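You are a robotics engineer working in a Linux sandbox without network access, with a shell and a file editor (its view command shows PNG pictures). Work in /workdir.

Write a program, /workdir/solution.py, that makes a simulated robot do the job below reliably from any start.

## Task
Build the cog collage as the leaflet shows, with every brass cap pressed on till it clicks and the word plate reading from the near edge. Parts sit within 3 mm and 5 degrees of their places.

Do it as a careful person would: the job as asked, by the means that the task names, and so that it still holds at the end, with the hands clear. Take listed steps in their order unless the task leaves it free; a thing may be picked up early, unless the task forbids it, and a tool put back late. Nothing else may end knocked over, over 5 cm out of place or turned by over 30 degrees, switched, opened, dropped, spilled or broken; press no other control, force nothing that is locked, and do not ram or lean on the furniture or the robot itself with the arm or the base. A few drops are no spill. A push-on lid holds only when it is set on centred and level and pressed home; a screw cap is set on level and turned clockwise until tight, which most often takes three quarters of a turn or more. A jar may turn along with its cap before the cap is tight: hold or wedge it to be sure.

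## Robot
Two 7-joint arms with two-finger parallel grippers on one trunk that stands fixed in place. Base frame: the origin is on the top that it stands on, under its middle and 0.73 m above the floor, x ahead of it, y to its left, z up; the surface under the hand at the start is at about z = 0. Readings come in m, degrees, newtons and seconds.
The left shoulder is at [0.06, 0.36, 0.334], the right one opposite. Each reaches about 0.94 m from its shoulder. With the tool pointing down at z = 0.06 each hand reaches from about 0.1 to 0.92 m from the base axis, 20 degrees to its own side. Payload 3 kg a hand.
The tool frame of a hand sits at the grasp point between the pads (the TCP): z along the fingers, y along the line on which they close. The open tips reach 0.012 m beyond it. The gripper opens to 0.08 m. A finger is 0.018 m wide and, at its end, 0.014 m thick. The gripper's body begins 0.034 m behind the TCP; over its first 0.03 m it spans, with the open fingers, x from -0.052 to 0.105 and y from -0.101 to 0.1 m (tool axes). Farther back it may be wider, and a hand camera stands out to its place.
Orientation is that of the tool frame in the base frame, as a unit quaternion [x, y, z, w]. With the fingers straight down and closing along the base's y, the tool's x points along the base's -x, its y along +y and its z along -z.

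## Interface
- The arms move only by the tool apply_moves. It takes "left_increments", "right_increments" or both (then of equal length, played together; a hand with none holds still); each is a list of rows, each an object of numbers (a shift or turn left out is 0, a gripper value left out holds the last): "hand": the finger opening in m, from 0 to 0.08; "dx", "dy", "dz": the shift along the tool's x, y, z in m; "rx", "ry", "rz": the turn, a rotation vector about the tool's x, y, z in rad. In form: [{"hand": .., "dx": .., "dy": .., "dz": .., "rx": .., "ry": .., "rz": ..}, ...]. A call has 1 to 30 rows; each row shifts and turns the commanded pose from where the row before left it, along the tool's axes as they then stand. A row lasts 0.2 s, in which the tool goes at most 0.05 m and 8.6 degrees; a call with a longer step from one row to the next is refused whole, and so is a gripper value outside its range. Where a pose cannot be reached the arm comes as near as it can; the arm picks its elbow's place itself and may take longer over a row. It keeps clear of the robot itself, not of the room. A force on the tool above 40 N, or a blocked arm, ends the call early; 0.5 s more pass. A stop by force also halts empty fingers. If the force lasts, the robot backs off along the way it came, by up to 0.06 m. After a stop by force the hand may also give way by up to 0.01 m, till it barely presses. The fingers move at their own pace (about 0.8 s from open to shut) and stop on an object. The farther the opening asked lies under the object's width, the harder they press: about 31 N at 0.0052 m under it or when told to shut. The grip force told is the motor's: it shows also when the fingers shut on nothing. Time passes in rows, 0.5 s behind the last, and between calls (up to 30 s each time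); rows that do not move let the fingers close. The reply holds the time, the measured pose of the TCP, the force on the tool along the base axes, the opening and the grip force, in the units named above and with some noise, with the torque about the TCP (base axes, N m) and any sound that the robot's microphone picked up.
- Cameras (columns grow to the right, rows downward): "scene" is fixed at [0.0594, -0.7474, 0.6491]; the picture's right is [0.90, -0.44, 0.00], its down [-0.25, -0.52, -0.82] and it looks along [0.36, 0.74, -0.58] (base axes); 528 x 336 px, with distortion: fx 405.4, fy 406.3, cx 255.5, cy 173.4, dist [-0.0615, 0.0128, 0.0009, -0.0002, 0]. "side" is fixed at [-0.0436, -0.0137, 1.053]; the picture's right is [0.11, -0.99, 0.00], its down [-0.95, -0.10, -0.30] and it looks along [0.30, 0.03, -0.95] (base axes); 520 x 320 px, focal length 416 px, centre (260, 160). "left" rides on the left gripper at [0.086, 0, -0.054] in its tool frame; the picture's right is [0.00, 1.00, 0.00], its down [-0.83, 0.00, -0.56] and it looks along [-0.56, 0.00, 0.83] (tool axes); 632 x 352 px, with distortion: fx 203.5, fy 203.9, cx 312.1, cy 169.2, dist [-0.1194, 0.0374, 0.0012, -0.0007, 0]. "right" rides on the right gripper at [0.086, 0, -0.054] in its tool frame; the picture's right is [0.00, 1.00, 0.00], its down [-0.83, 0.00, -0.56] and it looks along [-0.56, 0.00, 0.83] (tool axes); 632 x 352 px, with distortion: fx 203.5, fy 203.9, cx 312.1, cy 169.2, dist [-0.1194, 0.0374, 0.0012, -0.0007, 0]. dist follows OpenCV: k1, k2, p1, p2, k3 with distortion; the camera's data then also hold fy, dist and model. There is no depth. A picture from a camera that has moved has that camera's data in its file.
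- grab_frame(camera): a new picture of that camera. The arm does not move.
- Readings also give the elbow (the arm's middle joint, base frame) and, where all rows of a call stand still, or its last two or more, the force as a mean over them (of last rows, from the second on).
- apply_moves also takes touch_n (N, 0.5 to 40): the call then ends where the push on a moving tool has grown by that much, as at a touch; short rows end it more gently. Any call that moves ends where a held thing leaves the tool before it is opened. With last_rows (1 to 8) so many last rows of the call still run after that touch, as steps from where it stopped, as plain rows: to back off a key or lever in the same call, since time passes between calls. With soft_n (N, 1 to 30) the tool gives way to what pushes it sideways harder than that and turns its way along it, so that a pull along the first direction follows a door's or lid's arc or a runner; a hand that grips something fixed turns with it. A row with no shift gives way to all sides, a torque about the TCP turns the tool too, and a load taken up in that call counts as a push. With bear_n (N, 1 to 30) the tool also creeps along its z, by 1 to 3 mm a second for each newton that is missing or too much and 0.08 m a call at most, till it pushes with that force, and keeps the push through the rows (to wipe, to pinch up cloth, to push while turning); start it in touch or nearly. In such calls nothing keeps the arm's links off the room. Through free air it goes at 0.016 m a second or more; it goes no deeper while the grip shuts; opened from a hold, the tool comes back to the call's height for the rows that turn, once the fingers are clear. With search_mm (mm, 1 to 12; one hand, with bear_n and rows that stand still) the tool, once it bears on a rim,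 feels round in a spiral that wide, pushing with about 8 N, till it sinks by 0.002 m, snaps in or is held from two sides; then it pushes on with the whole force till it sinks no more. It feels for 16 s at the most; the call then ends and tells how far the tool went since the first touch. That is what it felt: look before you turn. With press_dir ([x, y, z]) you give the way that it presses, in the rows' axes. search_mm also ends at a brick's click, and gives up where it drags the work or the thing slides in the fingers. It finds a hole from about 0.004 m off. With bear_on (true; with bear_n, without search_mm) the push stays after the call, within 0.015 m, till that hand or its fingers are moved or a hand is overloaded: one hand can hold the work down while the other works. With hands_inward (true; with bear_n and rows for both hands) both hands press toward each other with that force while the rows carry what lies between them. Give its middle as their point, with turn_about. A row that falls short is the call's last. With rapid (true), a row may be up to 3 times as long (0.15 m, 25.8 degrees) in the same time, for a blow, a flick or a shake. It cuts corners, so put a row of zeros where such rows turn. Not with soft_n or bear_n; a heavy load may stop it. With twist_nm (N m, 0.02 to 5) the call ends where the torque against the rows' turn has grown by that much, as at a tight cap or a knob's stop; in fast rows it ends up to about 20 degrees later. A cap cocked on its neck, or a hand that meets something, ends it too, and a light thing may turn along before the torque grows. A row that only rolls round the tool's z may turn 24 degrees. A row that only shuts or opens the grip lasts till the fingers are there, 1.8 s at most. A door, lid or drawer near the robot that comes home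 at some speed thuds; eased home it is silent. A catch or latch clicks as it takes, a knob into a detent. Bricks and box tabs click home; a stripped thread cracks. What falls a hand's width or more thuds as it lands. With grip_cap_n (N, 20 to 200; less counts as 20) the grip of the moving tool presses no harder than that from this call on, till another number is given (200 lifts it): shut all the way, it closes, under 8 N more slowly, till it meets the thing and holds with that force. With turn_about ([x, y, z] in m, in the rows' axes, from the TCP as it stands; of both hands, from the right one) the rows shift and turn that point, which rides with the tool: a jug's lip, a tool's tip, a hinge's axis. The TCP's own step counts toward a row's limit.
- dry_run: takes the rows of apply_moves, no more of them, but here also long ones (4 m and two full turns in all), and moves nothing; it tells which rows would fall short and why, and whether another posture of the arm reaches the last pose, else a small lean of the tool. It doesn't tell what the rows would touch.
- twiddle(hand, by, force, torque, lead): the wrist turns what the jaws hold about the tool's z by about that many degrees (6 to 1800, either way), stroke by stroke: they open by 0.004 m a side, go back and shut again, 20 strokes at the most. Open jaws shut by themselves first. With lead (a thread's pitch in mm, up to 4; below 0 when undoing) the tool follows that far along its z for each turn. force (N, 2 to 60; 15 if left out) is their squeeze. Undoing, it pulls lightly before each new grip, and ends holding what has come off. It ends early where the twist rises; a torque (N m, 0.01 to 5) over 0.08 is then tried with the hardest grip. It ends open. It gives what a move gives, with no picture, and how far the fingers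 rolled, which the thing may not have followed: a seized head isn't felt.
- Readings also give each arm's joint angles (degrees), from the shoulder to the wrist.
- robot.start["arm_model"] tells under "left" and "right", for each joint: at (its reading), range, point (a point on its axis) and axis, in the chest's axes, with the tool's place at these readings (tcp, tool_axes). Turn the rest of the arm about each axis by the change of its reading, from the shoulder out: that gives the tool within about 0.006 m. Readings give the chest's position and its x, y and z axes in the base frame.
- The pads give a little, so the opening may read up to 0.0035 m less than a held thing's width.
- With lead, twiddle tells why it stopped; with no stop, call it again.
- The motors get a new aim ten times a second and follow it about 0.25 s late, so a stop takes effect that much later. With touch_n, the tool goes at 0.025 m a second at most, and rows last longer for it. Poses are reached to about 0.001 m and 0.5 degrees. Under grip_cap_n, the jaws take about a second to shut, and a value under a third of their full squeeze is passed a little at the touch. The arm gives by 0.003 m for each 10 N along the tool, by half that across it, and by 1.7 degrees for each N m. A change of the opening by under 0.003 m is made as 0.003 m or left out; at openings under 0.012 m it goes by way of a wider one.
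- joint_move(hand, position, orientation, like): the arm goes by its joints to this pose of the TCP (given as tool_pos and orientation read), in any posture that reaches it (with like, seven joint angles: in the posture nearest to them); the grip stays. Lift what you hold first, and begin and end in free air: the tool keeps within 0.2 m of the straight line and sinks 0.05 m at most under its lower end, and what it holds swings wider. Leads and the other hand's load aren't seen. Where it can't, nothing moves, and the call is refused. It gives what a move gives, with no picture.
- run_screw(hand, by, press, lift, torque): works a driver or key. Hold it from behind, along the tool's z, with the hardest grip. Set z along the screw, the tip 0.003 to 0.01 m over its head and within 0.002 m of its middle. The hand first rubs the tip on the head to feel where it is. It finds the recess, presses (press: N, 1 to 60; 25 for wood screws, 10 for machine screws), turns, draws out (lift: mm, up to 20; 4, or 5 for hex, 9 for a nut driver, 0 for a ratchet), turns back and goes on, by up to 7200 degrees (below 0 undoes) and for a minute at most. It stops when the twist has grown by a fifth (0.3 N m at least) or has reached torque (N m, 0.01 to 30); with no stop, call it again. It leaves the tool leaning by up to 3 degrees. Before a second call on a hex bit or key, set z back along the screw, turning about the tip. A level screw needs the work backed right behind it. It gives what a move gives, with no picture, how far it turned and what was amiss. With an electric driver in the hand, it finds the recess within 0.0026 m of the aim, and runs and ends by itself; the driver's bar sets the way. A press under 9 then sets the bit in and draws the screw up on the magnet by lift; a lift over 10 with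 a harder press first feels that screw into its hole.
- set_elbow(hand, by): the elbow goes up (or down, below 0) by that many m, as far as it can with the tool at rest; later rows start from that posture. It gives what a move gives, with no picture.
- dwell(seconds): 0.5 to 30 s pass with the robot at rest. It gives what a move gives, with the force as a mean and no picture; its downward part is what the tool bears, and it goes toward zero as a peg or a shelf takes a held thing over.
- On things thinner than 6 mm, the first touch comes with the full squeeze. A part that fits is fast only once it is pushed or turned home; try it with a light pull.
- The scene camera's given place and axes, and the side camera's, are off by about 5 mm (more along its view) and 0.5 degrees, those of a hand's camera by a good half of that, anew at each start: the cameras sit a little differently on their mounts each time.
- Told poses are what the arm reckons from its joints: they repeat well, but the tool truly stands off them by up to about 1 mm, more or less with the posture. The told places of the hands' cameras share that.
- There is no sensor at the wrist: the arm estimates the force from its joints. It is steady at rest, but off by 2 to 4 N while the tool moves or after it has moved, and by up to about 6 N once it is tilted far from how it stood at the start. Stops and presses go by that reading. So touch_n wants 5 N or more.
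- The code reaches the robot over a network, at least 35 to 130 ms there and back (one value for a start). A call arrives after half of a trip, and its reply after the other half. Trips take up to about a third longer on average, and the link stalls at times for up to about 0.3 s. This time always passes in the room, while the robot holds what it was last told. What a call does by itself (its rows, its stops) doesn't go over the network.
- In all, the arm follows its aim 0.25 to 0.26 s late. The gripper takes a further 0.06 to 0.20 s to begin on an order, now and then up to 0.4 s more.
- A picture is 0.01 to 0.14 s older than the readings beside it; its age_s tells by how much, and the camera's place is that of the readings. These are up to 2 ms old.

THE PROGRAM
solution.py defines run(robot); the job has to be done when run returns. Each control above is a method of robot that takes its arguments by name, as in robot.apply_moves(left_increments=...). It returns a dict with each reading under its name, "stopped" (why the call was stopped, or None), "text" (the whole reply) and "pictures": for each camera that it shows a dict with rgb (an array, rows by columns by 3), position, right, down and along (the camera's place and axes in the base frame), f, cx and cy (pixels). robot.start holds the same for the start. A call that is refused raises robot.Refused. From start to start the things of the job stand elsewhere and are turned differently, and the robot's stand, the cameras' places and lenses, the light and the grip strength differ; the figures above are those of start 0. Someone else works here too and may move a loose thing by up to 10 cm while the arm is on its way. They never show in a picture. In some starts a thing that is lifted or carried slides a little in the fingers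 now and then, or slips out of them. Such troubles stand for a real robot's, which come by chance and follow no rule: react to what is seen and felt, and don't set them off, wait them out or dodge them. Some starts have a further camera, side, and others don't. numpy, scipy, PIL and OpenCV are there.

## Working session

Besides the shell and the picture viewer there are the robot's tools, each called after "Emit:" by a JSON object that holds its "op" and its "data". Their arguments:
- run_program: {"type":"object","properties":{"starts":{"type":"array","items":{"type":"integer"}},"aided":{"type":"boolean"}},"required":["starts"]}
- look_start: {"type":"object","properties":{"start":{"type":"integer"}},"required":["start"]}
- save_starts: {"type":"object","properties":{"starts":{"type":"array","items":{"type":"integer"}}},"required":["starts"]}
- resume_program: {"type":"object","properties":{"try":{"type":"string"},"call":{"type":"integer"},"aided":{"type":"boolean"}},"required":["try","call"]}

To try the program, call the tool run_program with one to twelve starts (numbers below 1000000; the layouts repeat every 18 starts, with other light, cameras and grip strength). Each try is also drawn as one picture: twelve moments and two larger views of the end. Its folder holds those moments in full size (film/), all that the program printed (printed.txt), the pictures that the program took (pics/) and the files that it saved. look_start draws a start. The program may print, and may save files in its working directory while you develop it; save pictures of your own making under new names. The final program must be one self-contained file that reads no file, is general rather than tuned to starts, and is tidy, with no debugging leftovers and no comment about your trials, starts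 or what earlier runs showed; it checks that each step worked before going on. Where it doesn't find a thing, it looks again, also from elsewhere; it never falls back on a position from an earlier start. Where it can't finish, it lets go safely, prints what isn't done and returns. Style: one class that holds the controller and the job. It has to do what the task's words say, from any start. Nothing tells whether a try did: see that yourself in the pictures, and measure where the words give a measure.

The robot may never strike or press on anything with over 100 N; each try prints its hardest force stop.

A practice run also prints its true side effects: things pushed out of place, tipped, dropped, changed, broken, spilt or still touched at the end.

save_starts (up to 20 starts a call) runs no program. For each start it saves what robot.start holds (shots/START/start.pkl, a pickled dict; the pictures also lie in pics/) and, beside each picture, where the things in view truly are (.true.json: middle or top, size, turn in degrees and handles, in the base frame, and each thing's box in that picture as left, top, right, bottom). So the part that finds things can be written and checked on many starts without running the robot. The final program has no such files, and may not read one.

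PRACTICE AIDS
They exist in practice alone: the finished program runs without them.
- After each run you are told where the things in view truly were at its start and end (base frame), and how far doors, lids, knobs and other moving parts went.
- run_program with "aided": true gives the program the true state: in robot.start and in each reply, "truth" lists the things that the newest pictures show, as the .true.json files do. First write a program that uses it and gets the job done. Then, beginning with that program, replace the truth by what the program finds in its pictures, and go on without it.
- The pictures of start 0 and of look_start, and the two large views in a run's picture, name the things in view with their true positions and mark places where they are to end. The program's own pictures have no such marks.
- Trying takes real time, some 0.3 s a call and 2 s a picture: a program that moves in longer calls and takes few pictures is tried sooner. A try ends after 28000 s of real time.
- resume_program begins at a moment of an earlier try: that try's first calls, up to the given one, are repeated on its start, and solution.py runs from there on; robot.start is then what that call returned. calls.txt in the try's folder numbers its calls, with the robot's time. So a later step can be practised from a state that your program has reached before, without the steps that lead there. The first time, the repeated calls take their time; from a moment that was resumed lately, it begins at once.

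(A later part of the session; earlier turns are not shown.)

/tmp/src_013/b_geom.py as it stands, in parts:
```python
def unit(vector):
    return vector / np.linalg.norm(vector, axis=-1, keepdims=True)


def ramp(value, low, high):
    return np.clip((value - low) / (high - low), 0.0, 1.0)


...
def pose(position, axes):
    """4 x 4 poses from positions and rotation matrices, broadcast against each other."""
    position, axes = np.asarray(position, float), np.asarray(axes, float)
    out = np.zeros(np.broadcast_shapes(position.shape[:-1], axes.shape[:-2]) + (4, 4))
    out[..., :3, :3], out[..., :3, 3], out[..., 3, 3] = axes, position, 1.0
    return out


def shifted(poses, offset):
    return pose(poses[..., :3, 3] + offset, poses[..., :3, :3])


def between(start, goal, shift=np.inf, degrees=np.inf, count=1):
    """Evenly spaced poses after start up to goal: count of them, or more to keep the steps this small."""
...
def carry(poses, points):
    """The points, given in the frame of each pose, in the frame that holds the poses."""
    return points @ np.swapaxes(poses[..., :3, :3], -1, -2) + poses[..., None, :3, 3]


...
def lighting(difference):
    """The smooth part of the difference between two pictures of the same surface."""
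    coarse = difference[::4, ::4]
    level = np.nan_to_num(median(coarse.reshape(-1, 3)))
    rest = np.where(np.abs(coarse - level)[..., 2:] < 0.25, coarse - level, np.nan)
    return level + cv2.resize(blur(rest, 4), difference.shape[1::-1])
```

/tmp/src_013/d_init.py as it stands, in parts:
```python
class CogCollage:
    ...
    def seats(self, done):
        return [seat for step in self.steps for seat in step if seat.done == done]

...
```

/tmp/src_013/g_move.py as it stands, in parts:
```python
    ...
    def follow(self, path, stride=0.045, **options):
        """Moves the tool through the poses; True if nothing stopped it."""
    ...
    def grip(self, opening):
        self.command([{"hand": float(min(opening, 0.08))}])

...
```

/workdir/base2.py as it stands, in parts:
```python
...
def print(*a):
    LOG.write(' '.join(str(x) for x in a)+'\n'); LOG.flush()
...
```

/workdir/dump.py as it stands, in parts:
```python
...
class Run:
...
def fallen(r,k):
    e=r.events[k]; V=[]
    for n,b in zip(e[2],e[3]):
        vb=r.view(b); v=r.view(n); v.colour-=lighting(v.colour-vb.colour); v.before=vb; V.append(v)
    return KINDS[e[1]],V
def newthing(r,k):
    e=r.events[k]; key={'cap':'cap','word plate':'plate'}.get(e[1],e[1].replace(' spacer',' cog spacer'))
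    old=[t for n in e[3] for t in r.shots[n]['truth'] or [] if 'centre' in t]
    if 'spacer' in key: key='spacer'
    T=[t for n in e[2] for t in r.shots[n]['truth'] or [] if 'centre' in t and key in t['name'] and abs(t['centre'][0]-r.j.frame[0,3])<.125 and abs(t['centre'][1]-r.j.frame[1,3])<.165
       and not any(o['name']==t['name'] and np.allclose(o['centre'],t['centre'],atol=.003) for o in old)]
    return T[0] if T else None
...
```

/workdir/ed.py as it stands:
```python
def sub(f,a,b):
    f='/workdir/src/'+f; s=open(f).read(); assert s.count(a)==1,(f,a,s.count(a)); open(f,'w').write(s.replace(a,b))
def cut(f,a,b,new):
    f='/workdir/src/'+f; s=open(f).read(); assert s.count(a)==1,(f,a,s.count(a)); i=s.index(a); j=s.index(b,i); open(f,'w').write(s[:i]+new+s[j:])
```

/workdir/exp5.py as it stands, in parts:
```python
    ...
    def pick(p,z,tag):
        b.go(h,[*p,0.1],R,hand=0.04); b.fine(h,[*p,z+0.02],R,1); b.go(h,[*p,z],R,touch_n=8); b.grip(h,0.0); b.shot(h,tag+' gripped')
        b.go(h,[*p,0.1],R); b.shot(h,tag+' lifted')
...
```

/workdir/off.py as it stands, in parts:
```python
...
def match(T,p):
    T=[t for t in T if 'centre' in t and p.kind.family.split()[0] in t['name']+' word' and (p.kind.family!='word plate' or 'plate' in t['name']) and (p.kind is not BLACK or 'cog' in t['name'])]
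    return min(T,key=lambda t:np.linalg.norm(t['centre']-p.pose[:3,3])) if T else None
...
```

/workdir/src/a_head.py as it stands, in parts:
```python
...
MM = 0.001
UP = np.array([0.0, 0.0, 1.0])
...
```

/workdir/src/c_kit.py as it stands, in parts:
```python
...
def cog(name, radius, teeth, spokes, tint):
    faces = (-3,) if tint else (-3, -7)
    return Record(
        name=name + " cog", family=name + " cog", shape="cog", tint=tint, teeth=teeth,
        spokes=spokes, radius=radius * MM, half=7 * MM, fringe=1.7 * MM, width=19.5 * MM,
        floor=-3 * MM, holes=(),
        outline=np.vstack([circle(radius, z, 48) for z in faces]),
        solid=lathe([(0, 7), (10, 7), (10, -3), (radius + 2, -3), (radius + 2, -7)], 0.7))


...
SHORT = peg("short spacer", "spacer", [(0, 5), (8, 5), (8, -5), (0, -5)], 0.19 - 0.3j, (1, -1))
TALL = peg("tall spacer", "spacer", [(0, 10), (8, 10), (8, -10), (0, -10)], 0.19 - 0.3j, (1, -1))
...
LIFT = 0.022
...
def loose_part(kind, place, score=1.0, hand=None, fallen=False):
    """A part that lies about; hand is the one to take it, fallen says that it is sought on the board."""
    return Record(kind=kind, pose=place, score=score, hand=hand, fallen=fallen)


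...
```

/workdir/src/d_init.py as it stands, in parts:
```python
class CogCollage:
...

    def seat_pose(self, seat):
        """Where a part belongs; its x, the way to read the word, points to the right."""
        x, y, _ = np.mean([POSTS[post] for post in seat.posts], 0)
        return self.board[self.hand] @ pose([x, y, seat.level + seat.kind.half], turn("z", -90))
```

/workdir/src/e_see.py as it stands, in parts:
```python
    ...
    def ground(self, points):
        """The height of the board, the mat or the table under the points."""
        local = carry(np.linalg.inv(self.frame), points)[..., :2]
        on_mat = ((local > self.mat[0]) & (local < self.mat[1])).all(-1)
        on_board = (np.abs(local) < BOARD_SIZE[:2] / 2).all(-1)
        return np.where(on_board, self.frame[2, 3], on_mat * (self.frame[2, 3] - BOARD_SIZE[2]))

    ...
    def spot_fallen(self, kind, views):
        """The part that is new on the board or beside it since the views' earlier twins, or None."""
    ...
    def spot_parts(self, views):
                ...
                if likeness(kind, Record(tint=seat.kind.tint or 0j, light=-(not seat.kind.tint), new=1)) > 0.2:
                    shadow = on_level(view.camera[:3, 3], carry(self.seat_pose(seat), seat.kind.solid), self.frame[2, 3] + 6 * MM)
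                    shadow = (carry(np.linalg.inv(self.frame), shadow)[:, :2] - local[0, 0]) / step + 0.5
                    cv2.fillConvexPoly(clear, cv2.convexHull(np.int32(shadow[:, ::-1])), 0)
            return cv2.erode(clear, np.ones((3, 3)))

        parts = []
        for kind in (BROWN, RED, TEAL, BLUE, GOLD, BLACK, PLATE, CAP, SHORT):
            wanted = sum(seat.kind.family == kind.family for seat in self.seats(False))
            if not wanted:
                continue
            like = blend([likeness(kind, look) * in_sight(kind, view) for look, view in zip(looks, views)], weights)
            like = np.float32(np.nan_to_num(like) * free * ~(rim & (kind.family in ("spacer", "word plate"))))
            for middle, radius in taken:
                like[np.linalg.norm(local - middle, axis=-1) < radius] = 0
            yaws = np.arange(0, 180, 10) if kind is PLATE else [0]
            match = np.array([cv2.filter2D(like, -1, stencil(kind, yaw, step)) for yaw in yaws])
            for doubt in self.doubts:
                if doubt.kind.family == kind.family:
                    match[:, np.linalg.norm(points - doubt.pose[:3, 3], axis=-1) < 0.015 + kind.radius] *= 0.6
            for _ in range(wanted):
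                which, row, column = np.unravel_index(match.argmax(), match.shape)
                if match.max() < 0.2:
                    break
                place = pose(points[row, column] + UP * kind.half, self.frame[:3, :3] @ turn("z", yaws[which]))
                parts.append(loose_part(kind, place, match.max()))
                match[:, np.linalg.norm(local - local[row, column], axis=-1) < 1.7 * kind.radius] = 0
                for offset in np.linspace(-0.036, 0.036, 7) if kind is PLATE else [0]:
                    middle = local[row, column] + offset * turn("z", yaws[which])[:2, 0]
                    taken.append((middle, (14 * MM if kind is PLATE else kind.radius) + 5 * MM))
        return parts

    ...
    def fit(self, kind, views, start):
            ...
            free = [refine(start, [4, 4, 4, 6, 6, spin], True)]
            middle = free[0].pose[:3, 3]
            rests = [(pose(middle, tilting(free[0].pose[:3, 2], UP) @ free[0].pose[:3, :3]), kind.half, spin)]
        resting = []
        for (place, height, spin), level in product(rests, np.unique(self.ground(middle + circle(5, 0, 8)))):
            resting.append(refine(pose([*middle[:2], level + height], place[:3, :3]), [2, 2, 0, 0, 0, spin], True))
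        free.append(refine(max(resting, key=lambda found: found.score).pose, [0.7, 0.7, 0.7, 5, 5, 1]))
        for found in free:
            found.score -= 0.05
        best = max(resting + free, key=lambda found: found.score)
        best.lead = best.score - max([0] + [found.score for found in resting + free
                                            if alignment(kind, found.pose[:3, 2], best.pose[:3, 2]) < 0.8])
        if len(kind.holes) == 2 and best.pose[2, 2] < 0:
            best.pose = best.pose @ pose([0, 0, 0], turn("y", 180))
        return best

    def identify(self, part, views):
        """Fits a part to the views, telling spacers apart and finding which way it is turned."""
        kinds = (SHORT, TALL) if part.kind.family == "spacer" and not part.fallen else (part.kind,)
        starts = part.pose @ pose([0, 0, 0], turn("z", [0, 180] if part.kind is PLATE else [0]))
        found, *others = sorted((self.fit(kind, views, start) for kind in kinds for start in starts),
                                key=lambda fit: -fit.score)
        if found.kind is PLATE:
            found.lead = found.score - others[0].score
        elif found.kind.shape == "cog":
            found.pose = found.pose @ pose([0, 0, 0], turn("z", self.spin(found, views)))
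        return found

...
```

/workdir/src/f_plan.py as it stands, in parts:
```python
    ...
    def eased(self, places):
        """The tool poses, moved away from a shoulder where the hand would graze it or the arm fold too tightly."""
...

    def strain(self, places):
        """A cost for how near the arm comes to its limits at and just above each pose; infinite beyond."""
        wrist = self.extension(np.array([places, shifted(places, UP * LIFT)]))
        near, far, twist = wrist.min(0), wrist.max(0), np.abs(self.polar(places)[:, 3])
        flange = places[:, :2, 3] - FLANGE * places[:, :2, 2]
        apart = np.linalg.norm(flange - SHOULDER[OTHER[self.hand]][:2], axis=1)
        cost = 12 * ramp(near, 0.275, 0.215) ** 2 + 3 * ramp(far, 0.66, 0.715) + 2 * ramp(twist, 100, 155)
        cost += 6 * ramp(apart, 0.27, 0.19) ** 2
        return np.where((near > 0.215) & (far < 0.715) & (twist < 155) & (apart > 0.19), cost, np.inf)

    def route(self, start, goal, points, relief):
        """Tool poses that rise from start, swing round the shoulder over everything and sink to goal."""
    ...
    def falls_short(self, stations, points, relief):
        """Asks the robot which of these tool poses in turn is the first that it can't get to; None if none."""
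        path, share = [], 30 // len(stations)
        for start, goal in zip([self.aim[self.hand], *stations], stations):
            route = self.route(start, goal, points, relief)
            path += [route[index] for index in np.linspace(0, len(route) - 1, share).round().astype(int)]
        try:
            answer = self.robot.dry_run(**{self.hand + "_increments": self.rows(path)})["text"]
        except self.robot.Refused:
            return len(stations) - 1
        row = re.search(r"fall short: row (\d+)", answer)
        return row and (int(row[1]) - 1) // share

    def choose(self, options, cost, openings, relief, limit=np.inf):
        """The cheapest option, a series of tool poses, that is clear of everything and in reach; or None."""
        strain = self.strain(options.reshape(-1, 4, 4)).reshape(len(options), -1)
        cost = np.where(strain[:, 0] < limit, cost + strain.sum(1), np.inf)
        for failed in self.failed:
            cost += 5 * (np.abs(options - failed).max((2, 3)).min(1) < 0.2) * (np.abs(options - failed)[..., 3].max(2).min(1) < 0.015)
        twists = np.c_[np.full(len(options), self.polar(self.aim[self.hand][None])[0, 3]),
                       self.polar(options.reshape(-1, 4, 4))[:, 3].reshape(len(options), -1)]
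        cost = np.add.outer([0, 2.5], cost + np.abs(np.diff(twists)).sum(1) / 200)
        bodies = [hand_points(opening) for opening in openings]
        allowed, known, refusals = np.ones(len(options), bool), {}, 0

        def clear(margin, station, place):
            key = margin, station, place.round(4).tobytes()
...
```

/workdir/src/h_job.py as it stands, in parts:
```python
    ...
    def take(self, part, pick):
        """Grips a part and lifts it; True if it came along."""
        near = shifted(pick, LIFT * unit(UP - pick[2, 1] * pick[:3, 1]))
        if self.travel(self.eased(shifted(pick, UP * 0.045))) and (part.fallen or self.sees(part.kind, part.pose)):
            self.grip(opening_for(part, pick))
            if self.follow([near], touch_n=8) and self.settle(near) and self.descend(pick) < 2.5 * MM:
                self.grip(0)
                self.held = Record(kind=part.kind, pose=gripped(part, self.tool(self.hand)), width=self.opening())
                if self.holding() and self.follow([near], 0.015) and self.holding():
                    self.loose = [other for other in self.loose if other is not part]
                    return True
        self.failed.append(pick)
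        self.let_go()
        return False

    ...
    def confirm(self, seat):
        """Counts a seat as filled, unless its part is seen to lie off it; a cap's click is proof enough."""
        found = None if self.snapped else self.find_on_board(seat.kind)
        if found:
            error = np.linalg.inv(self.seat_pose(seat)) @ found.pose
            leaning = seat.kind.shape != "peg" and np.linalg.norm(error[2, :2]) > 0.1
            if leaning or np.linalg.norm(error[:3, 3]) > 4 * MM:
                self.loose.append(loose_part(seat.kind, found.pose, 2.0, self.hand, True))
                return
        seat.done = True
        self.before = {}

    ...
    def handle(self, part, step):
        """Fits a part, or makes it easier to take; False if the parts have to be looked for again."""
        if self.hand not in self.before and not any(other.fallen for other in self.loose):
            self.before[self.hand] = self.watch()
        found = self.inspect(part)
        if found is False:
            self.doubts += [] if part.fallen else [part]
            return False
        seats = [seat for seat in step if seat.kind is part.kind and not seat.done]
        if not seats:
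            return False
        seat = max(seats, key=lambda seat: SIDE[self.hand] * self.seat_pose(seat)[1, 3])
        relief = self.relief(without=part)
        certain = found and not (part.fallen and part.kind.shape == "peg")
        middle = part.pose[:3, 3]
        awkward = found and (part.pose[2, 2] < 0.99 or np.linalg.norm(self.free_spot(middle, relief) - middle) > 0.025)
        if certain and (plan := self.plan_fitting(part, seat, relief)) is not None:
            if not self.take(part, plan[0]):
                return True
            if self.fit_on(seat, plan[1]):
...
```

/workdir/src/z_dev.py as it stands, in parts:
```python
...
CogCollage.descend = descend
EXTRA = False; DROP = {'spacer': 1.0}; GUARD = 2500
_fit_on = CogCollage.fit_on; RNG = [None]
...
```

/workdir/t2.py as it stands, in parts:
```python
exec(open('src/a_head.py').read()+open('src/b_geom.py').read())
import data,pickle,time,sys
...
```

```bash
cd /workdir && sed -n 203,228p runs/017_start13/log.txt | cut -c1-250; echo; sed -n 1538,1556p runs/017_start5/log.txt | cut -c1-250; echo; sed -n 1435,1632p runs/017_start13/log.txt | grep -v "^ *#.* [2-9][0-9]* \|photo\|> ident" | cut -c1-200 | head -70
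```

```text
    photo v37 
    #135 r 19  T(410.3 -221.7 79.6|105 -4 -0) o80.0 F [0.7, 0.5, -0.5] q3,4 [26.9, 159.9] t 227.8  
    photo v38 
    > identify brown cogP(411.4 -224.7 17.5|yaw0 tilt0) s0.86 [v37, v38]
    < identify brown cogP(411.0 -224.8 17.5|yaw30 tilt0) s0.94 l0.94 e[0.93 0.94] TRUE brown err[ 1.   0.2 -0.5] tilt0 dyaw0 0.7s
  < inspect True  8.9s
  > plan_fitting brown cogP(411.0 -224.8 17.5|yaw30 tilt0) s0.86 seat:brown 
  < plan_fitting [T(411.0 -224.8 28.5|105 -0 -0) T(332.4 62.3 41.3|165 0 0)]  1.5s
  > take brown cogP(411.0 -224.8 17.5|yaw30 tilt0) s0.86 T(411.0 -224.8 28.5|105 -0 -0)
    #138 r 3  T(411.0 -224.8 79.6|105 0 0) o80.0 F [-0.2, 0.1, 0.6] q3,4 [20.5, 159.8] t 231.1  
    #139 r 1  T(410.6 -224.9 73.2|105 0 0) o80.0 F [0.2, -0.5, -0.9] q3,4 [19.4, 159.6] t 231.9  
    photo v39 
    sees brown cog 0.92 TRUE brown err[ 1.   0.2 -0.5] tilt0 dyaw0
    #141 r 1  T(410.6 -224.9 73.3|105 0 0) o27.6 F [0.3, -0.5, -0.8] q3,4 [19.4, 159.6] t 233.5  
    #142 r 1 {'touch_n': 8} T(411.0 -224.8 50.7|105 0 0) o27.6 F [-0.2, 0.6, 0.8] q3,4 [13.8, 158.3] t 235.0  
    #143 r 8 {'touch_n': 6} T(411.1 -224.9 28.3|105 0 0) o27.6 F [0.9, -0.1, 0.2] q3,4 [7.8, 156.8] t 237.6 touch 
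    #144 r 1  T(411.1 -225.0 28.5|105 0 0) o18.8 F [0.2, 0.1, 1.1] q3,4 [7.8, 156.8] t 238.6 STOP stopped in row 1 (right hand): the force on the tool passed its limit at 40 N (the readings are from after the stop); the commande 
    #145 r 2  T(411.3 -225.0 51.0|105 0 0) o19.8 F [-0.5, 1.0, -0.4] q3,4 [14.1, 158.3] t 239.6  
  < take True  10.6s
  > fit_on seat:brown T(332.4 62.3 41.3|165 0 0)
    #146 r 13  T(331.3 61.8 94.1|165 -0 0) o19.8 F [1.0, -0.7, 0.0] q3,4 [35.9, 136.0] t 243.1  
    #147 r 2  T(332.5 62.0 68.3|165 -0 0) o19.8 F [0.7, -1.3, -0.6] q3,4 [32.2, 134.8] t 244.1  
    #148 r 10 {'touch_n': 6} T(332.9 62.5 40.5|165 0 -0) o19.8 F [1.0, -0.4, 1.9] q3,4 [28.2, 133.1] t 246.7  
  < fit_on True  8.4s
  #149 r 1  T(332.8 62.5 40.5|165 0 -0) o25.8 F [0.5, -0.2, 1.6] q3,4 [28.2, 133.1] t 247.7  
  #150 r 1  T(332.4 62.3 62.1|165 0 -0) o25.8 F [-0.3, 0.3, 0.5] q3,4 [31.4, 134.3] t 248.6  

    photo v252 
    > identify red cogP(310.0 -370.3 17.2|yaw-0 tilt0) s0.9 [v251, v252]
    < identify red cogP(310.4 -371.1 17.2|yaw11 tilt0) s0.97 l0.97 e[0.96 0.99] TRUE red err[ 0.4 -0.1 -0.8] tilt0 dyaw-0 0.6s
  < inspect True  7.4s
  > plan_fitting red cogP(310.4 -371.1 17.2|yaw11 tilt0) s0.9 seat:red 
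  < plan_fitting [T(312.8 -371.3 30.6|-4 20 0) T(308.7 10.4 63.4|75 20 0)]  0.7s
  > take red cogP(310.4 -371.1 17.2|yaw11 tilt0) s0.9 T(312.8 -371.3 30.6|-4 20 0)
    #886 r 25  T(313.8 -370.9 75.0|-5 20 1) o80.0 F [1.3, -0.4, -0.3] q3,4 [73.0, 168.2] t 1735.5  
    photo v253 
    sees red cog 0.97 TRUE red err[ 0.4 -0.1 -0.8] tilt0 dyaw-0
    #888 r 1  T(313.2 -371.0 75.0|-5 20 0) o27.9 F [1.3, -0.8, -0.3] q3,4 [72.8, 168.3] t 1737.1  
    #889 r 1 {'touch_n': 8} T(312.8 -370.9 52.7|-4 20 0) o27.9 F [2.3, -0.3, 0.6] q3,4 [65.5, 167.1] t 1738.6  
    #890 r 8 {'touch_n': 6} T(312.7 -371.1 30.7|-4 20 0) o27.9 F [3.2, 0.6, 0.9] q3,4 [49.9, 165.0] t 1741.1 touch 
    #891 r 1  T(312.7 -371.1 30.8|-4 20 0) o18.9 F [3.0, 0.7, -0.3] q3,4 [49.9, 165.0] t 1742.0 STOP stopped in row 1 (right hand): the force on the tool passed its limit at 40 N (the readings are from after the stop); the commande 
    #892 r 2  T(312.7 -371.1 52.3|-4 20 0) o18.9 F [2.1, -0.4, 0.8] q3,4 [64.7, 167.2] t 1743.0  
  < take True  11.5s
  > fit_on seat:red T(308.7 10.4 63.4|75 20 0)
    #893 r 21  T(308.3 10.2 97.5|75 20 0) o18.9 F [1.2, -2.1, -0.5] q3,4 [63.0, 131.2] t 1747.9  
    #894 r 1  T(308.6 10.0 91.6|75 20 -0) o18.9 F [1.1, -1.0, -1.3] q3,4 [61.8, 130.8] t 1748.7  

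> handle capP(150.9 287.0 7.0|yaw0 tilt0) s0.99
  > inspect capP(150.9 287.0 7.0|yaw0 tilt0) s0.99
    < identify capP(153.1 286.6 7.4|yaw-66 tilt83) s0.78 l0.05 e[0.83 0.82] TRUE brass err[-0.9  0.6  0.4] tilt89 dyaw-0 0.9s
    DRY left hand would fall short: row 28, 29 (row 28: the arm would meet the robot's body; short by 0.011 m and 4.0 degrees; no clear posture reaches the last pose from here; it does with the tool t
    < identify capP(153.0 286.6 7.2|yaw2 tilt90) s0.84 l0.28 e[0.78 0.82 0.93] TRUE brass err[-1.   0.6  0.2] tilt89 dyaw-0 1.3s
  < inspect True  15.7s
  > plan_fitting capP(153.0 286.6 7.2|yaw2 tilt90) s0.99 seat:brown 
  < plan_fitting None  0.0s
  > plan_shifting capP(153.0 286.6 7.2|yaw2 tilt90) s0.99 
    DRY left hand would fall short: row 14, 15, 16, 17 (row 14: the arm would meet the robot's body; short by 0.01 m and 0.0 degrees; another posture of the arm reaches the last pose)
  < plan_shifting [T(157.0 257.3 16.8|-6 45 -0) T(347.9 198.8 28.2|-120 -32 0)]  3.0s
  > take capP(153.0 286.6 7.2|yaw2 tilt90) s0.99 T(157.0 257.3 16.8|-6 45 -0)
    sees cap 0.76 TRUE brass err[-1.   0.6  0.2] tilt89 dyaw-0
  < take False  7.8s
< handle True  35.0s
> handle capP(153.0 286.6 7.2|yaw2 tilt90) s0.99
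  > inspect capP(153.0 286.6 7.2|yaw2 tilt90) s0.99
    DRY left hand would fall short: row 26, 27 (row 26: the arm would meet the robot's body; short by 0.01 m and 4.0 degrees; no clear posture reaches the last pose from here; it does with the tool tu
    < identify capP(152.9 286.7 7.2|yaw2 tilt90) s0.85 l0.18 e[0.79 0.91] TRUE brass err[-1.1  0.7  0.2] tilt89 dyaw0 1.3s
  < inspect True  8.5s
  > plan_fitting capP(152.9 286.7 7.2|yaw2 tilt90) s0.99 seat:brown 
  < plan_fitting None  0.1s
  > plan_shifting capP(152.9 286.7 7.2|yaw2 tilt90) s0.99 
    DRY left hand would fall short: row 14, 15, 16, 17 (row 14: the arm would meet the robot's body; short by 0.009 m and 0.0 degrees; another posture of the arm reaches the last pose)
  < plan_shifting [T(157.0 257.4 16.8|-6 45 -0) T(347.9 198.8 28.2|-120 -32 0)]  5.1s
  > take capP(152.9 286.7 7.2|yaw2 tilt90) s0.99 T(157.0 257.4 16.8|-6 45 -0)
    sees cap 0.80 TRUE brass err[-1.1  0.7  0.2] tilt89 dyaw0
  < take False  8.0s
< handle True  21.7s
> handle capP(152.9 286.7 7.2|yaw2 tilt90) s0.99
  > inspect capP(152.9 286.7 7.2|yaw2 tilt90) s0.99
    DRY left hand would fall short: row 25, 26, 27 (row 25: the arm would meet the robot's body; short by 0.004 m and 1.0 degrees; no clear posture reaches the last pose from here; it does with the to
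    < identify capP(153.0 286.5 7.2|yaw3 tilt90) s0.88 l0.2 e[0.82 0.94] TRUE brass err[-1.   0.5  0.2] tilt89 dyaw0 1.1s
  < inspect True  8.2s
  > plan_fitting capP(153.0 286.5 7.2|yaw3 tilt90) s0.99 seat:brown 
  < plan_fitting None  0.1s
  > plan_shifting capP(153.0 286.5 7.2|yaw3 tilt90) s0.99 
    DRY left hand would fall short: row 15 (row 15: the arm would meet the robot's body; short by 0.026 m and 0.0 degrees; another posture of the arm reaches the last pose)
    DRY left hand would fall short: row 15 (row 15: the arm would meet the robot's body; short by 0.01 m and 0.0 degrees; another posture of the arm reaches the last pose)
    DRY left hand would fall short: row 15 (row 15: the arm would meet the robot's body; short by 0.017 m and 0.0 degrees; another posture of the arm reaches the last pose)
  < plan_shifting [T(157.5 257.2 16.8|-5 45 0) T(347.9 198.8 28.2|-120 -32 0)]  3.9s
  > take capP(153.0 286.5 7.2|yaw3 tilt90) s0.99 T(157.5 257.2 16.8|-5 45 0)
    sees cap 0.82 TRUE brass err[-1.   0.5  0.2] tilt89 dyaw0
  < take False  7.5s
< handle True  19.8s
> handle capP(153.0 286.5 7.2|yaw3 tilt90) s0.99
  > inspect capP(153.0 286.5 7.2|yaw3 tilt90) s0.99
    DRY left hand would fall short: row 26, 27 (row 26: the arm would meet the robot's body; short by 0.01 m and 4.0 degrees; no clear posture reaches the last pose from here; it does with the tool tu
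    < identify capP(153.2 286.5 7.2|yaw3 tilt90) s0.84 l0.14 e[0.79 0.89] TRUE brass err[-0.8  0.5  0.2] tilt89 dyaw-0 1.2s
    < identify capP(153.2 286.5 7.2|yaw3 tilt90) s0.83 l0.3 e[0.79 0.89 0.82] TRUE brass err[-0.8  0.5  0.2] tilt89 dyaw0 1.2s
  < inspect True  15.6s
  > plan_fitting capP(153.2 286.5 7.2|yaw3 tilt90) s0.99 seat:brown 
  < plan_fitting None  0.0s
  > plan_shifting capP(153.2 286.5 7.2|yaw3 tilt90) s0.99 
    DRY left hand would fall short: row 15 (row 15: the arm would meet the robot's body; short by 0.011 m and 0.0 degrees; another posture of the arm reaches the last pose)
    DRY left hand would fall short: row 15 (row 15: the arm would meet the robot's body; short by 0.004 m and 0.0 degrees; another posture of the arm reaches the last pose)
    DRY left hand would fall short: row 15 (row 15: the arm would meet the robot's body; short by 0.012 m and 0.0 degrees; another posture of the arm reaches the last pose)
    DRY left hand would fall short: row 15 (row 15: the arm would meet the robot's body; short by 0.004 m and 0.0 degrees; another posture of the arm reaches the last pose)
    DRY left hand would fall short: row 15 (row 15: the arm would meet the robot's body; short by 0.012 m and 0.0 degrees; another posture of the arm reaches the last pose)
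  < plan_shifting [T(157.7 257.2 16.8|-5 45 0) T(347.9 198.8 28.2|-120 -32 0)]  5.0s
  > take capP(153.2 286.5 7.2|yaw3 tilt90) s0.99 T(157.7 257.2 16.8|-5 45 0)
    sees cap 0.84 TRUE brass err[-0.8  0.5  0.2] tilt89 dyaw0
  < take False  5.6s
< handle True  26.3s
> handle capP(153.2 286.5 7.2|yaw3 tilt90) s0.99
  > inspect capP(153.2 286.5 7.2|yaw3 tilt90) s0.99
    DRY left hand would fall short: row 26, 27 (row 26: the arm would meet the robot's body; short by 0.01 m and 4.0 degrees; no clear posture reaches the last pose from here; it does with the tool tu
    < identify capP(152.8 286.6 7.2|yaw2 tilt90) s0.86 l0.2 e[0.79 0.93] TRUE brass err[-1.2  0.6  0.2] tilt89 dyaw-0 0.9s
  < inspect True  6.6s
  > plan_fitting capP(152.8 286.6 7.2|yaw2 tilt90) s0.99 seat:brown 
```

```bash
cd /workdir && awk 'NR>=1435 && NR<=1632' runs/017_start13/log.txt | awk '/> take/{p=1} p{print} /< take/{p=0}' | grep -v "photo\|sees" | cut -c1-170 | sed 's/ F \[.*\] q3,4/ q/' | head -60; sed -n 1715,1756p runs/017_start5/log.txt | grep -v "photo" | cut -c1-170| sed 's/ F \[.*\] q3,4/ q/' | tail -22;  sed -n 1791,1830p runs/017_start5/log.txt | grep "plan_\|take\|put_d" | cut -c1-170
```

```text
  > take capP(153.0 286.6 7.2|yaw2 tilt90) s0.99 T(157.0 257.3 16.8|-6 45 -0)
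    #911 l 23  T(166.3 253.1 62.1|-6 45 0) o79.6 q [33.0, 171.1] t 1621.5  
    #913 l 1  T(166.2 253.2 62.0|-6 45 0) o79.6 q [33.0, 171.2] t 1622.4  
    #914 l 1 {'touch_n': 8} T(161.6 254.8 49.2|-6 45 0) o79.6 q [32.0, 171.4] t 1623.6  ["left hand out of reach, approached as far as the arm can: 
    #915 l 1  T(161.6 254.8 49.3|-6 45 0) o79.6 q [32.0, 171.4] t 1624.4  ["left hand out of reach, approached as far as the arm can: row 1 (row 1: 
    #916 l 1  T(161.6 254.8 49.3|-6 45 0) o79.6 q [32.0, 171.4] t 1625.2  ["left hand out of reach, approached as far as the arm can: row 1 (row 1: 
    #917 l 1  T(161.6 254.8 49.3|-6 45 0) o79.6 q [32.0, 171.4] t 1626.0  ["left hand out of reach, approached as far as the arm can: row 1 (row 1: 
    #918 l 1  T(161.5 255.1 71.3|-6 45 0) o79.6 q [34.0, 172.4] t 1626.8  
  < take False  7.8s
  > take capP(152.9 286.7 7.2|yaw2 tilt90) s0.99 T(157.0 257.4 16.8|-6 45 -0)
    #928 l 23  T(165.9 252.9 62.5|-6 45 0) o79.6 q [36.1, 171.4] t 1643.7  
    #930 l 1  T(166.2 252.7 62.5|-6 45 0) o79.6 q [36.0, 171.3] t 1644.6  
    #931 l 1 {'touch_n': 8} T(161.4 255.7 50.5|-6 45 0) o79.6 q [34.9, 171.6] t 1645.7  ["left hand out of reach, approached as far as the arm can:
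    #932 l 1  T(161.4 255.6 50.5|-6 45 0) o79.6 q [34.9, 171.7] t 1646.5  ["left hand out of reach, approached as far as the arm can: row 1 (row 1:
    #933 l 1  T(161.4 255.6 50.5|-6 45 0) o79.6 q [34.9, 171.7] t 1647.3  ["left hand out of reach, approached as far as the arm can: row 1 (row 1: 
    #934 l 1  T(161.4 255.6 50.5|-6 45 0) o79.6 q [34.9, 171.7] t 1648.1  ["left hand out of reach, approached as far as the arm can: row 1 (row 1:
    #935 l 1  T(161.3 254.9 72.8|-6 45 0) o79.6 q [37.2, 172.6] t 1648.9  
  < take False  8.0s
  > take capP(153.0 286.5 7.2|yaw3 tilt90) s0.99 T(157.5 257.2 16.8|-5 45 0)
    #947 l 23  T(167.3 253.2 61.3|-5 45 0) o79.6 q [40.9, 171.1] t 1664.8  
    #949 l 1  T(167.4 253.0 61.3|-5 45 -0) o79.6 q [40.9, 171.0] t 1665.8  
    #950 l 1 {'touch_n': 8} T(162.0 254.4 49.4|-5 45 -0) o79.6 q [39.7, 171.6] t 1666.9  ["left hand out of reach, approached as far as the arm can:
    #951 l 1  T(162.0 254.5 49.5|-5 45 -0) o79.6 q [39.7, 171.6] t 1667.7  ["left hand out of reach, approached as far as the arm can: row 1 (row 1:
    #952 l 1  T(162.0 254.5 49.5|-5 45 -0) o79.6 q [39.7, 171.6] t 1668.5  ["left hand out of reach, approached as far as the arm can: row 1 (row 1
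    #953 l 1  T(162.0 254.5 49.5|-5 45 -0) o79.6 q [39.7, 171.6] t 1669.3  ["left hand out of reach, approached as far as the arm can: row 1 (row 1:
    #954 l 1  T(162.2 254.5 71.5|-5 45 -0) o79.6 q [42.8, 172.5] t 1670.1  
  < take False  7.5s
  > take capP(153.2 286.5 7.2|yaw3 tilt90) s0.99 T(157.7 257.2 16.8|-5 45 0)
    #972 l 20  T(167.7 252.7 61.5|-5 45 0) o79.6 q [42.6, 171.2] t 1695.8  
    #974 l 1  T(167.2 252.7 62.0|-5 45 0) o79.6 q [42.6, 171.2] t 1696.8  
    #975 l 1 {'touch_n': 8} T(161.8 254.9 50.7|-5 45 0) o79.6 q [41.1, 171.7] t 1697.9  ["left hand out of reach, approached as far as the arm can: 
    #976 l 1  T(161.8 254.9 50.7|-5 45 0) o79.6 q [41.1, 171.7] t 1698.7  ["left hand out of reach, approached as far as the arm can: row 1 (row 1: 
    #977 l 1  T(161.8 254.9 50.7|-5 45 0) o79.6 q [41.1, 171.7] t 1699.5  ["left hand out of reach, approached as far as the arm can: row 1 (row 1: 
    #978 l 1  T(161.8 254.9 50.7|-5 45 0) o79.6 q [41.1, 171.7] t 1700.3  ["left hand out of reach, approached as far as the arm can: row 1 (row 1: 
    #979 l 1  T(161.9 255.1 72.5|-5 45 0) o79.6 q [44.4, 172.5] t 1701.0  
  < take False  5.6s
  > take capP(152.8 286.6 7.2|yaw2 tilt90) s0.99 T(132.6 264.6 17.8|-58 55 -0)
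    #990 l 14  T(135.0 261.5 62.8|-58 55 0) o79.6 q [45.5, 165.9] t 1715.0  
    #992 l 1  T(134.9 261.3 62.8|-58 55 0) o79.6 q [45.5, 165.8] t 1715.9  
    #993 l 1 {'touch_n': 8} T(133.0 264.1 40.2|-58 55 0) o79.6 q [40.5, 164.4] t 1717.4  
    #994 l 8 {'touch_n': 6} T(132.9 264.7 17.6|-57 55 -0) o79.6 q [13.0, 163.8] t 1720.4  
    #995 l 1  T(133.1 264.7 17.4|-58 55 0) o13.2 q [13.1, 163.9] t 1721.8  
    #996 l 2  T(132.9 264.7 20.0|-58 55 0) o13.2 q [13.3, 164.1] t 1722.6  ["left hand out of reach, approached as far as the arm can: row 1 (row 1:
  < take True  7.3s
  > take capP(339.1 187.5 17.7|yaw-39 tilt90) s1.0 T(342.4 185.7 27.5|153 -32 0)
    #1010 l 27  T(342.9 185.9 72.9|152 -32 -0) o80.0 q [60.5, 144.5] t 1750.7  
    #1012 l 1  T(342.9 185.7 72.8|152 -32 -0) o21.8 q [60.5, 144.5] t 1752.0  
    #1013 l 1 {'touch_n': 8} T(342.6 185.9 49.4|152 -32 -0) o21.8 q [55.5, 143.6] t 1753.5  
    #1014 l 8 {'touch_n': 6} T(342.5 186.0 28.3|153 -32 -0) o21.8 q [51.3, 142.5] t 1755.7  
    #1015 l 1  T(342.5 186.2 28.1|153 -32 0) o13.6 q [51.2, 142.4] t 1757.1  
    #1016 l 2  T(341.5 185.7 49.3|153 -32 0) o13.6 q [55.3, 143.6] t 1758.1  
  < take True  10.3s
  > plan_fitting capP(252.0 330.5 17.2|yaw0 tilt0) s0.98 seat:brown 
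  < plan_fitting None  0.3s
  > plan_shifting capP(252.0 330.5 17.2|yaw0 tilt0) s0.98 
  < plan_shifting [T(256.3 329.9 27.6|-8 38 0) T(390.3 308.0 27.7|0 38 -0)]  10.5s
  > take capP(252.0 330.5 17.2|yaw0 tilt0) s0.98 T(256.3 329.9 27.6|-8 38 0)
    #1024 l 10  T(256.0 329.1 72.4|-7 38 -0) o80.0 q [-28.5, 165.7] t 1960.9  
    sees cap 0.80 TRUE brass err[ 0.   0.5 -0.8] tilt0 dyaw0
    #1026 l 1  T(256.0 329.3 72.3|-7 38 0) o22.7 q [-28.5, 165.7] t 1962.5  
    #1027 l 1 {'touch_n': 8} T(255.8 330.3 49.8|-7 38 0) o22.7 q [-26.7, 164.8] t 1964.0  
    #1028 l 8 {'touch_n': 6} T(255.9 330.0 27.5|-7 38 0) o22.7 q [-23.8, 163.4] t 1966.2  
    #1029 l 1  T(255.9 329.9 27.5|-8 38 0) o14.1 q [-23.8, 163.5] t 1967.1  
    #1030 l 2  T(256.0 330.1 49.5|-8 38 0) o14.1 q [-26.4, 164.8] t 1968.1  
  < take True  7.0s
  > put_down T(390.3 308.0 27.7|0 38 -0)
    #1031 l 7  T(390.3 307.7 61.4|0 38 -0) o14.1 q [-26.6, 140.2] t 1970.2  
    #1032 l 1  T(390.4 308.2 42.0|0 38 -0) o14.1 q [-25.3, 139.9] t 1971.1  
    #1033 l 6 {'touch_n': 6} T(390.0 308.3 27.2|0 38 -0) o14.1 q [-24.2, 139.3] t 1972.8  
    #1034 l 1  T(390.2 308.3 26.3|0 38 -0) o19.9 q [-24.1, 138.8] t 1974.3  
    #1035 l 1  T(389.6 308.5 47.8|0 38 -0) o19.9 q [-25.4, 140.0] t 1975.1  
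  < put_down None  7.3s
< handle True  43.1s
> handle capP(386.1 308.3 16.9|yaw8 tilt0) s1.0
  > plan_fitting capP(171.7 376.0 7.0|yaw0 tilt0) s0.97 seat:red 
  < plan_fitting None  0.2s
  > plan_shifting capP(171.7 376.0 7.0|yaw0 tilt0) s0.97 
  < plan_shifting [T(173.7 405.3 18.2|7 55 0) T(393.7 322.0 28.5|0 55 -0)]  2.4s
  > take capP(171.7 376.0 7.0|yaw0 tilt0) s0.97 T(173.7 405.3 18.2|7 55 0)
  < take True  8.3s
  > put_down T(393.7 322.0 28.5|0 55 -0)
  < put_down None  7.4s
```

```bash
cd /workdir && python - <<'E'
from ed import *
sub('b_geom.py','np.abs(coarse - level)[..., 2:] < 0.25','np.abs(coarse - level).max(-1, keepdims=True) < 0.25')
sub('c_kit.py','floor=-3 * MM, holes=(),','floor=-2 * MM, holes=(),')
sub('f_plan.py','''    def strain(self''','''    def near(self, goal):
        """The tool pose from which the fingers go straight to goal, keeping to their own plane."""
        return self.eased(shifted(goal, LIFT * unit(UP - goal[2, 1] * goal[:3, 1])))

    def strain(self''')
sub('f_plan.py','''            path += [route[index] for index in np.linspace(0, len(route) - 1, share).round().astype(int)]
''','''            path += [route[index] for index in np.linspace(0, len(route) - 2, share - 4).round().astype(int)]
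            path += [self.near(goal), *between(self.near(goal), goal, count=3)]
''')
sub('f_plan.py','cost += 5 * (np.abs(options - failed)','cost += 10 * (np.abs(options - failed)')
sub('h_job.py','near = shifted(pick, LIFT * unit(UP - pick[2, 1] * pick[:3, 1]))','near = self.near(pick)')
sub('h_job.py','''                self.grip(0)
''','''                if self.state["stopped"]:
                    self.follow([shifted(self.aim[self.hand], UP * MM)])
                self.grip(0)
''')
cut('h_job.py','''            leaning = seat''','''                self.loose.append(loose_part(seat.kind, found''','''            raised = seat.kind.shape != "peg" and (np.linalg.norm(error[2, :2]) > 0.1 or error[2, 3] > 3.5 * MM)
            if raised or np.linalg.norm(error[:2, 3]) > (9 if seat.kind.shape == "peg" else 4) * MM:
''')
sub('e_see.py','''            found.score -= 0.05
''','''            body = carry(found.pose, kind.outline)
            found.score -= 0.05 + ramp((self.ground(body).min() - body[:, 2]).max(), 3 * MM, 12 * MM)
''')
sub('e_see.py','''        kinds = (SHORT, TALL) if part.kind.family == "spacer" and not part.fallen else (part.kind,)
''','''        kinds = [part.kind] if part.fallen else {kind.name: kind for kind in self.wanted(part.kind)}.values()
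''')
sub('d_init.py','''    def seat_pose''','''    def wanted(self, like):
        """The kind of each part of this family that is still to be fitted."""
        return [seat.kind for seat in self.seats(False) if seat.kind.family == like.family]

    def seat_pose''')
sub('e_see.py','''            wanted = sum(seat.kind.family == kind.family for seat in self.seats(False))
            if not wanted:''','''            if not self.wanted(kind):''')
sub('e_see.py','for _ in range(wanted):','for wanted in self.wanted(kind):')
sub('e_see.py','parts.append(loose_part(kind, place, match.max()))','parts.append(loose_part(wanted, place, match.max()))')
sub('h_job.py','''        if not seats:
            return False
''','')
E
cat > t21.py <<'E'
from dump import *
import re
for name in sys.argv[1:]:
    r=Run(name); seen=set()
    for k,e in enumerate(r.events):
        if e[0]!='fallen': continue
        t=newthing(r,k); key=(e[1],t and tuple(np.round(t['centre'],2)),tuple(e[3]))
        if key in seen: continue
        seen.add(key); kind,V=fallen(r,k)
        f=r.j.spot_fallen(kind,V)
        if f is None: print(k,kind.name,'none',t and (t['name'],t['centre'],t['tilt'])); continue
        c=np.array(t['centre']) if t else f.pose[:3,3]
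        print(k,kind.name,'%-6s'%(t['name'][:5] if t else 'PHANT'),c.round(3),'id %.2f'%f.score,((f.pose[:3,3]-c)*1e3).round(1),'tilt %.0f/%s'%(np.degrees(np.arccos(np.clip(f.pose[2,2],-1,1))),t and t['tilt']),f.each)
E
OMP_NUM_THREADS=1 python t21.py 017_start5 > o2.txt & OMP_NUM_THREADS=1 python t21.py 017_start13 > o1.txt; wait; cat o2.txt o1.txt; for f in runs/01[1-7]*/log.txt; do awk '/> take/{p=1} /< take/{p=0} p&&/touch_n.: 6/{n++; if ($0~/ touch /) t++} END{printf "%d/%d ", t,n}' $f; done
```

```text
3 black cog black  [ 0.34 -0.05  0.03] id 0.83 [-0.3 -0.7 -0.8] tilt 0/0 [0.96 0.94 0.6 ]
6 blue cog blue   [ 0.29 -0.1   0.03] id 0.80 [-0.1 -1.9 -3.1] tilt 6/0 [0.88 0.92 0.74]
8 brown cog brown  [0.33 0.06 0.03] id 0.84 [ 0.   0.1 -0.8] tilt 0/0 [0.83 0.83 0.86]
11 short spacer short  [ 0.38 -0.09  0.03] id 0.52 [-0.9  0.6  0.3] tilt 8/0 [0.38 0.68 0.66]
14 short spacer none ('short cog spacer', [0.358, -0.094, 0.028], 0)
19 short spacer short  [0.36 0.02 0.03] id 0.53 [ 0.4  0.2 -0.8] tilt 0/180 [0.52 0.5  0.56]
22 short spacer none ('short cog spacer', [0.354, 0.005, 0.028], 180)
28 tall spacer tall   [ 0.34 -0.01  0.03] id 0.67 [-1.5  1.4 -0.9] tilt 73/115 [0.61 0.72 0.83]
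31 tall spacer none ('tall cog spacer', [0.308, 0.007, 0.033], 180)
35 tall spacer none None
43 short spacer tall   [0.31 0.01 0.03] id 0.31 [-4.1  2.1 -5.1] tilt 78/180 [0.21 0.63 0.3 ]
83 gold cog gold   [ 0.36 -0.09  0.04] id 0.73 [-0.7 -0.4 -0.4] tilt 3/0 [0.82 0.84 0.68]
87 teal cog teal   [0.35 0.   0.04] id 0.83 [ 0.9 -0.3 -0.7] tilt 4/0 [0.85 0.94 0.84]
90 red cog red c  [0.31 0.01 0.05] id 0.88 [0.6 0.4 0. ] tilt 1/0 [0.96 0.92 0.91]
102 cap none None
111 word plate black  [0.35 0.13 0.03] id 0.69 [-0.7 -0.7 -0.8] tilt 14/13 [0.78 0.7  0.75]
113 word plate black  [0.25 0.01 0.03] id 0.83 [-0.1 -0.7 -1.3] tilt 0/0 [0.81 0.85 0.82]
2 black cog black  [ 0.34 -0.05  0.03] id 0.81 [ 0.7 -0.1 -0.5] tilt 0/0 [0.95 0.94 0.55]
5 blue cog blue   [ 0.29 -0.09  0.03] id 0.81 [ 0.3 -1.2 -2.5] tilt 7/0 [0.89 0.91 0.76]
8 brown cog brown  [0.33 0.06 0.03] id 0.86 [ 0.6  0.  -0.5] tilt 0/0 [0.88 0.84 0.85]
11 short spacer short  [ 0.38 -0.09  0.03] id 0.60 [-0.3 -0.2 -0.5] tilt 0/0 [0.62 0.49 0.7 ]
14 short spacer none ('short cog spacer', [0.358, -0.094, 0.028], 0)
19 tall spacer tall   [0.31 0.01 0.07] id 0.34 [ 1.9  2.4 -3.7] tilt 59/24 [0.43 0.54 0.21]
23 tall spacer none ('tall cog spacer', [0.309, 0.008, 0.033], 0)
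33 short spacer short  [0.37 0.02 0.03] id 0.54 [ 1.   0.2 -0.5] tilt 0/0 [0.52 0.54 0.57]
36 short spacer none ('short cog spacer', [0.355, 0.004, 0.028], 0)
40 short spacer none None
73 gold cog gold   [ 0.36 -0.09  0.04] id 0.74 [-1.   0.7 -0. ] tilt 4/0 [0.84 0.82 0.72]
77 teal cog teal   [0.35 0.   0.04] id 0.84 [ 0.8 -0.5 -0.7] tilt 4/0 [0.86 0.96 0.86]
84 red cog red c  [0.31 0.01 0.05] id 0.89 [ 0.8  0.7 -0.1] tilt 1/0 [0.97 0.92 0.92]
102 word plate black  [0.25 0.01 0.03] id 0.82 [-0.5  0.1 -1. ] tilt 0/0 [0.83 0.85 0.78]
0/18 0/20 0/18 0/7 0/18 6/27 9/48 4/57 1/32 2/30 
```

```bash
cd /workdir && python - <<'E'
from ed import *
sub('h_job.py','np.linalg.norm(error[2, :2]) > 0.1 or','np.linalg.norm(error[2, :2]) > 0.2 or')
sub('z_dev.py',"DROP = {'spacer': 1.0}; GUARD = 2500","DROP = {}; GUARD = 2300")
E
./mk.sh
```

```text
1455 solution.py
```

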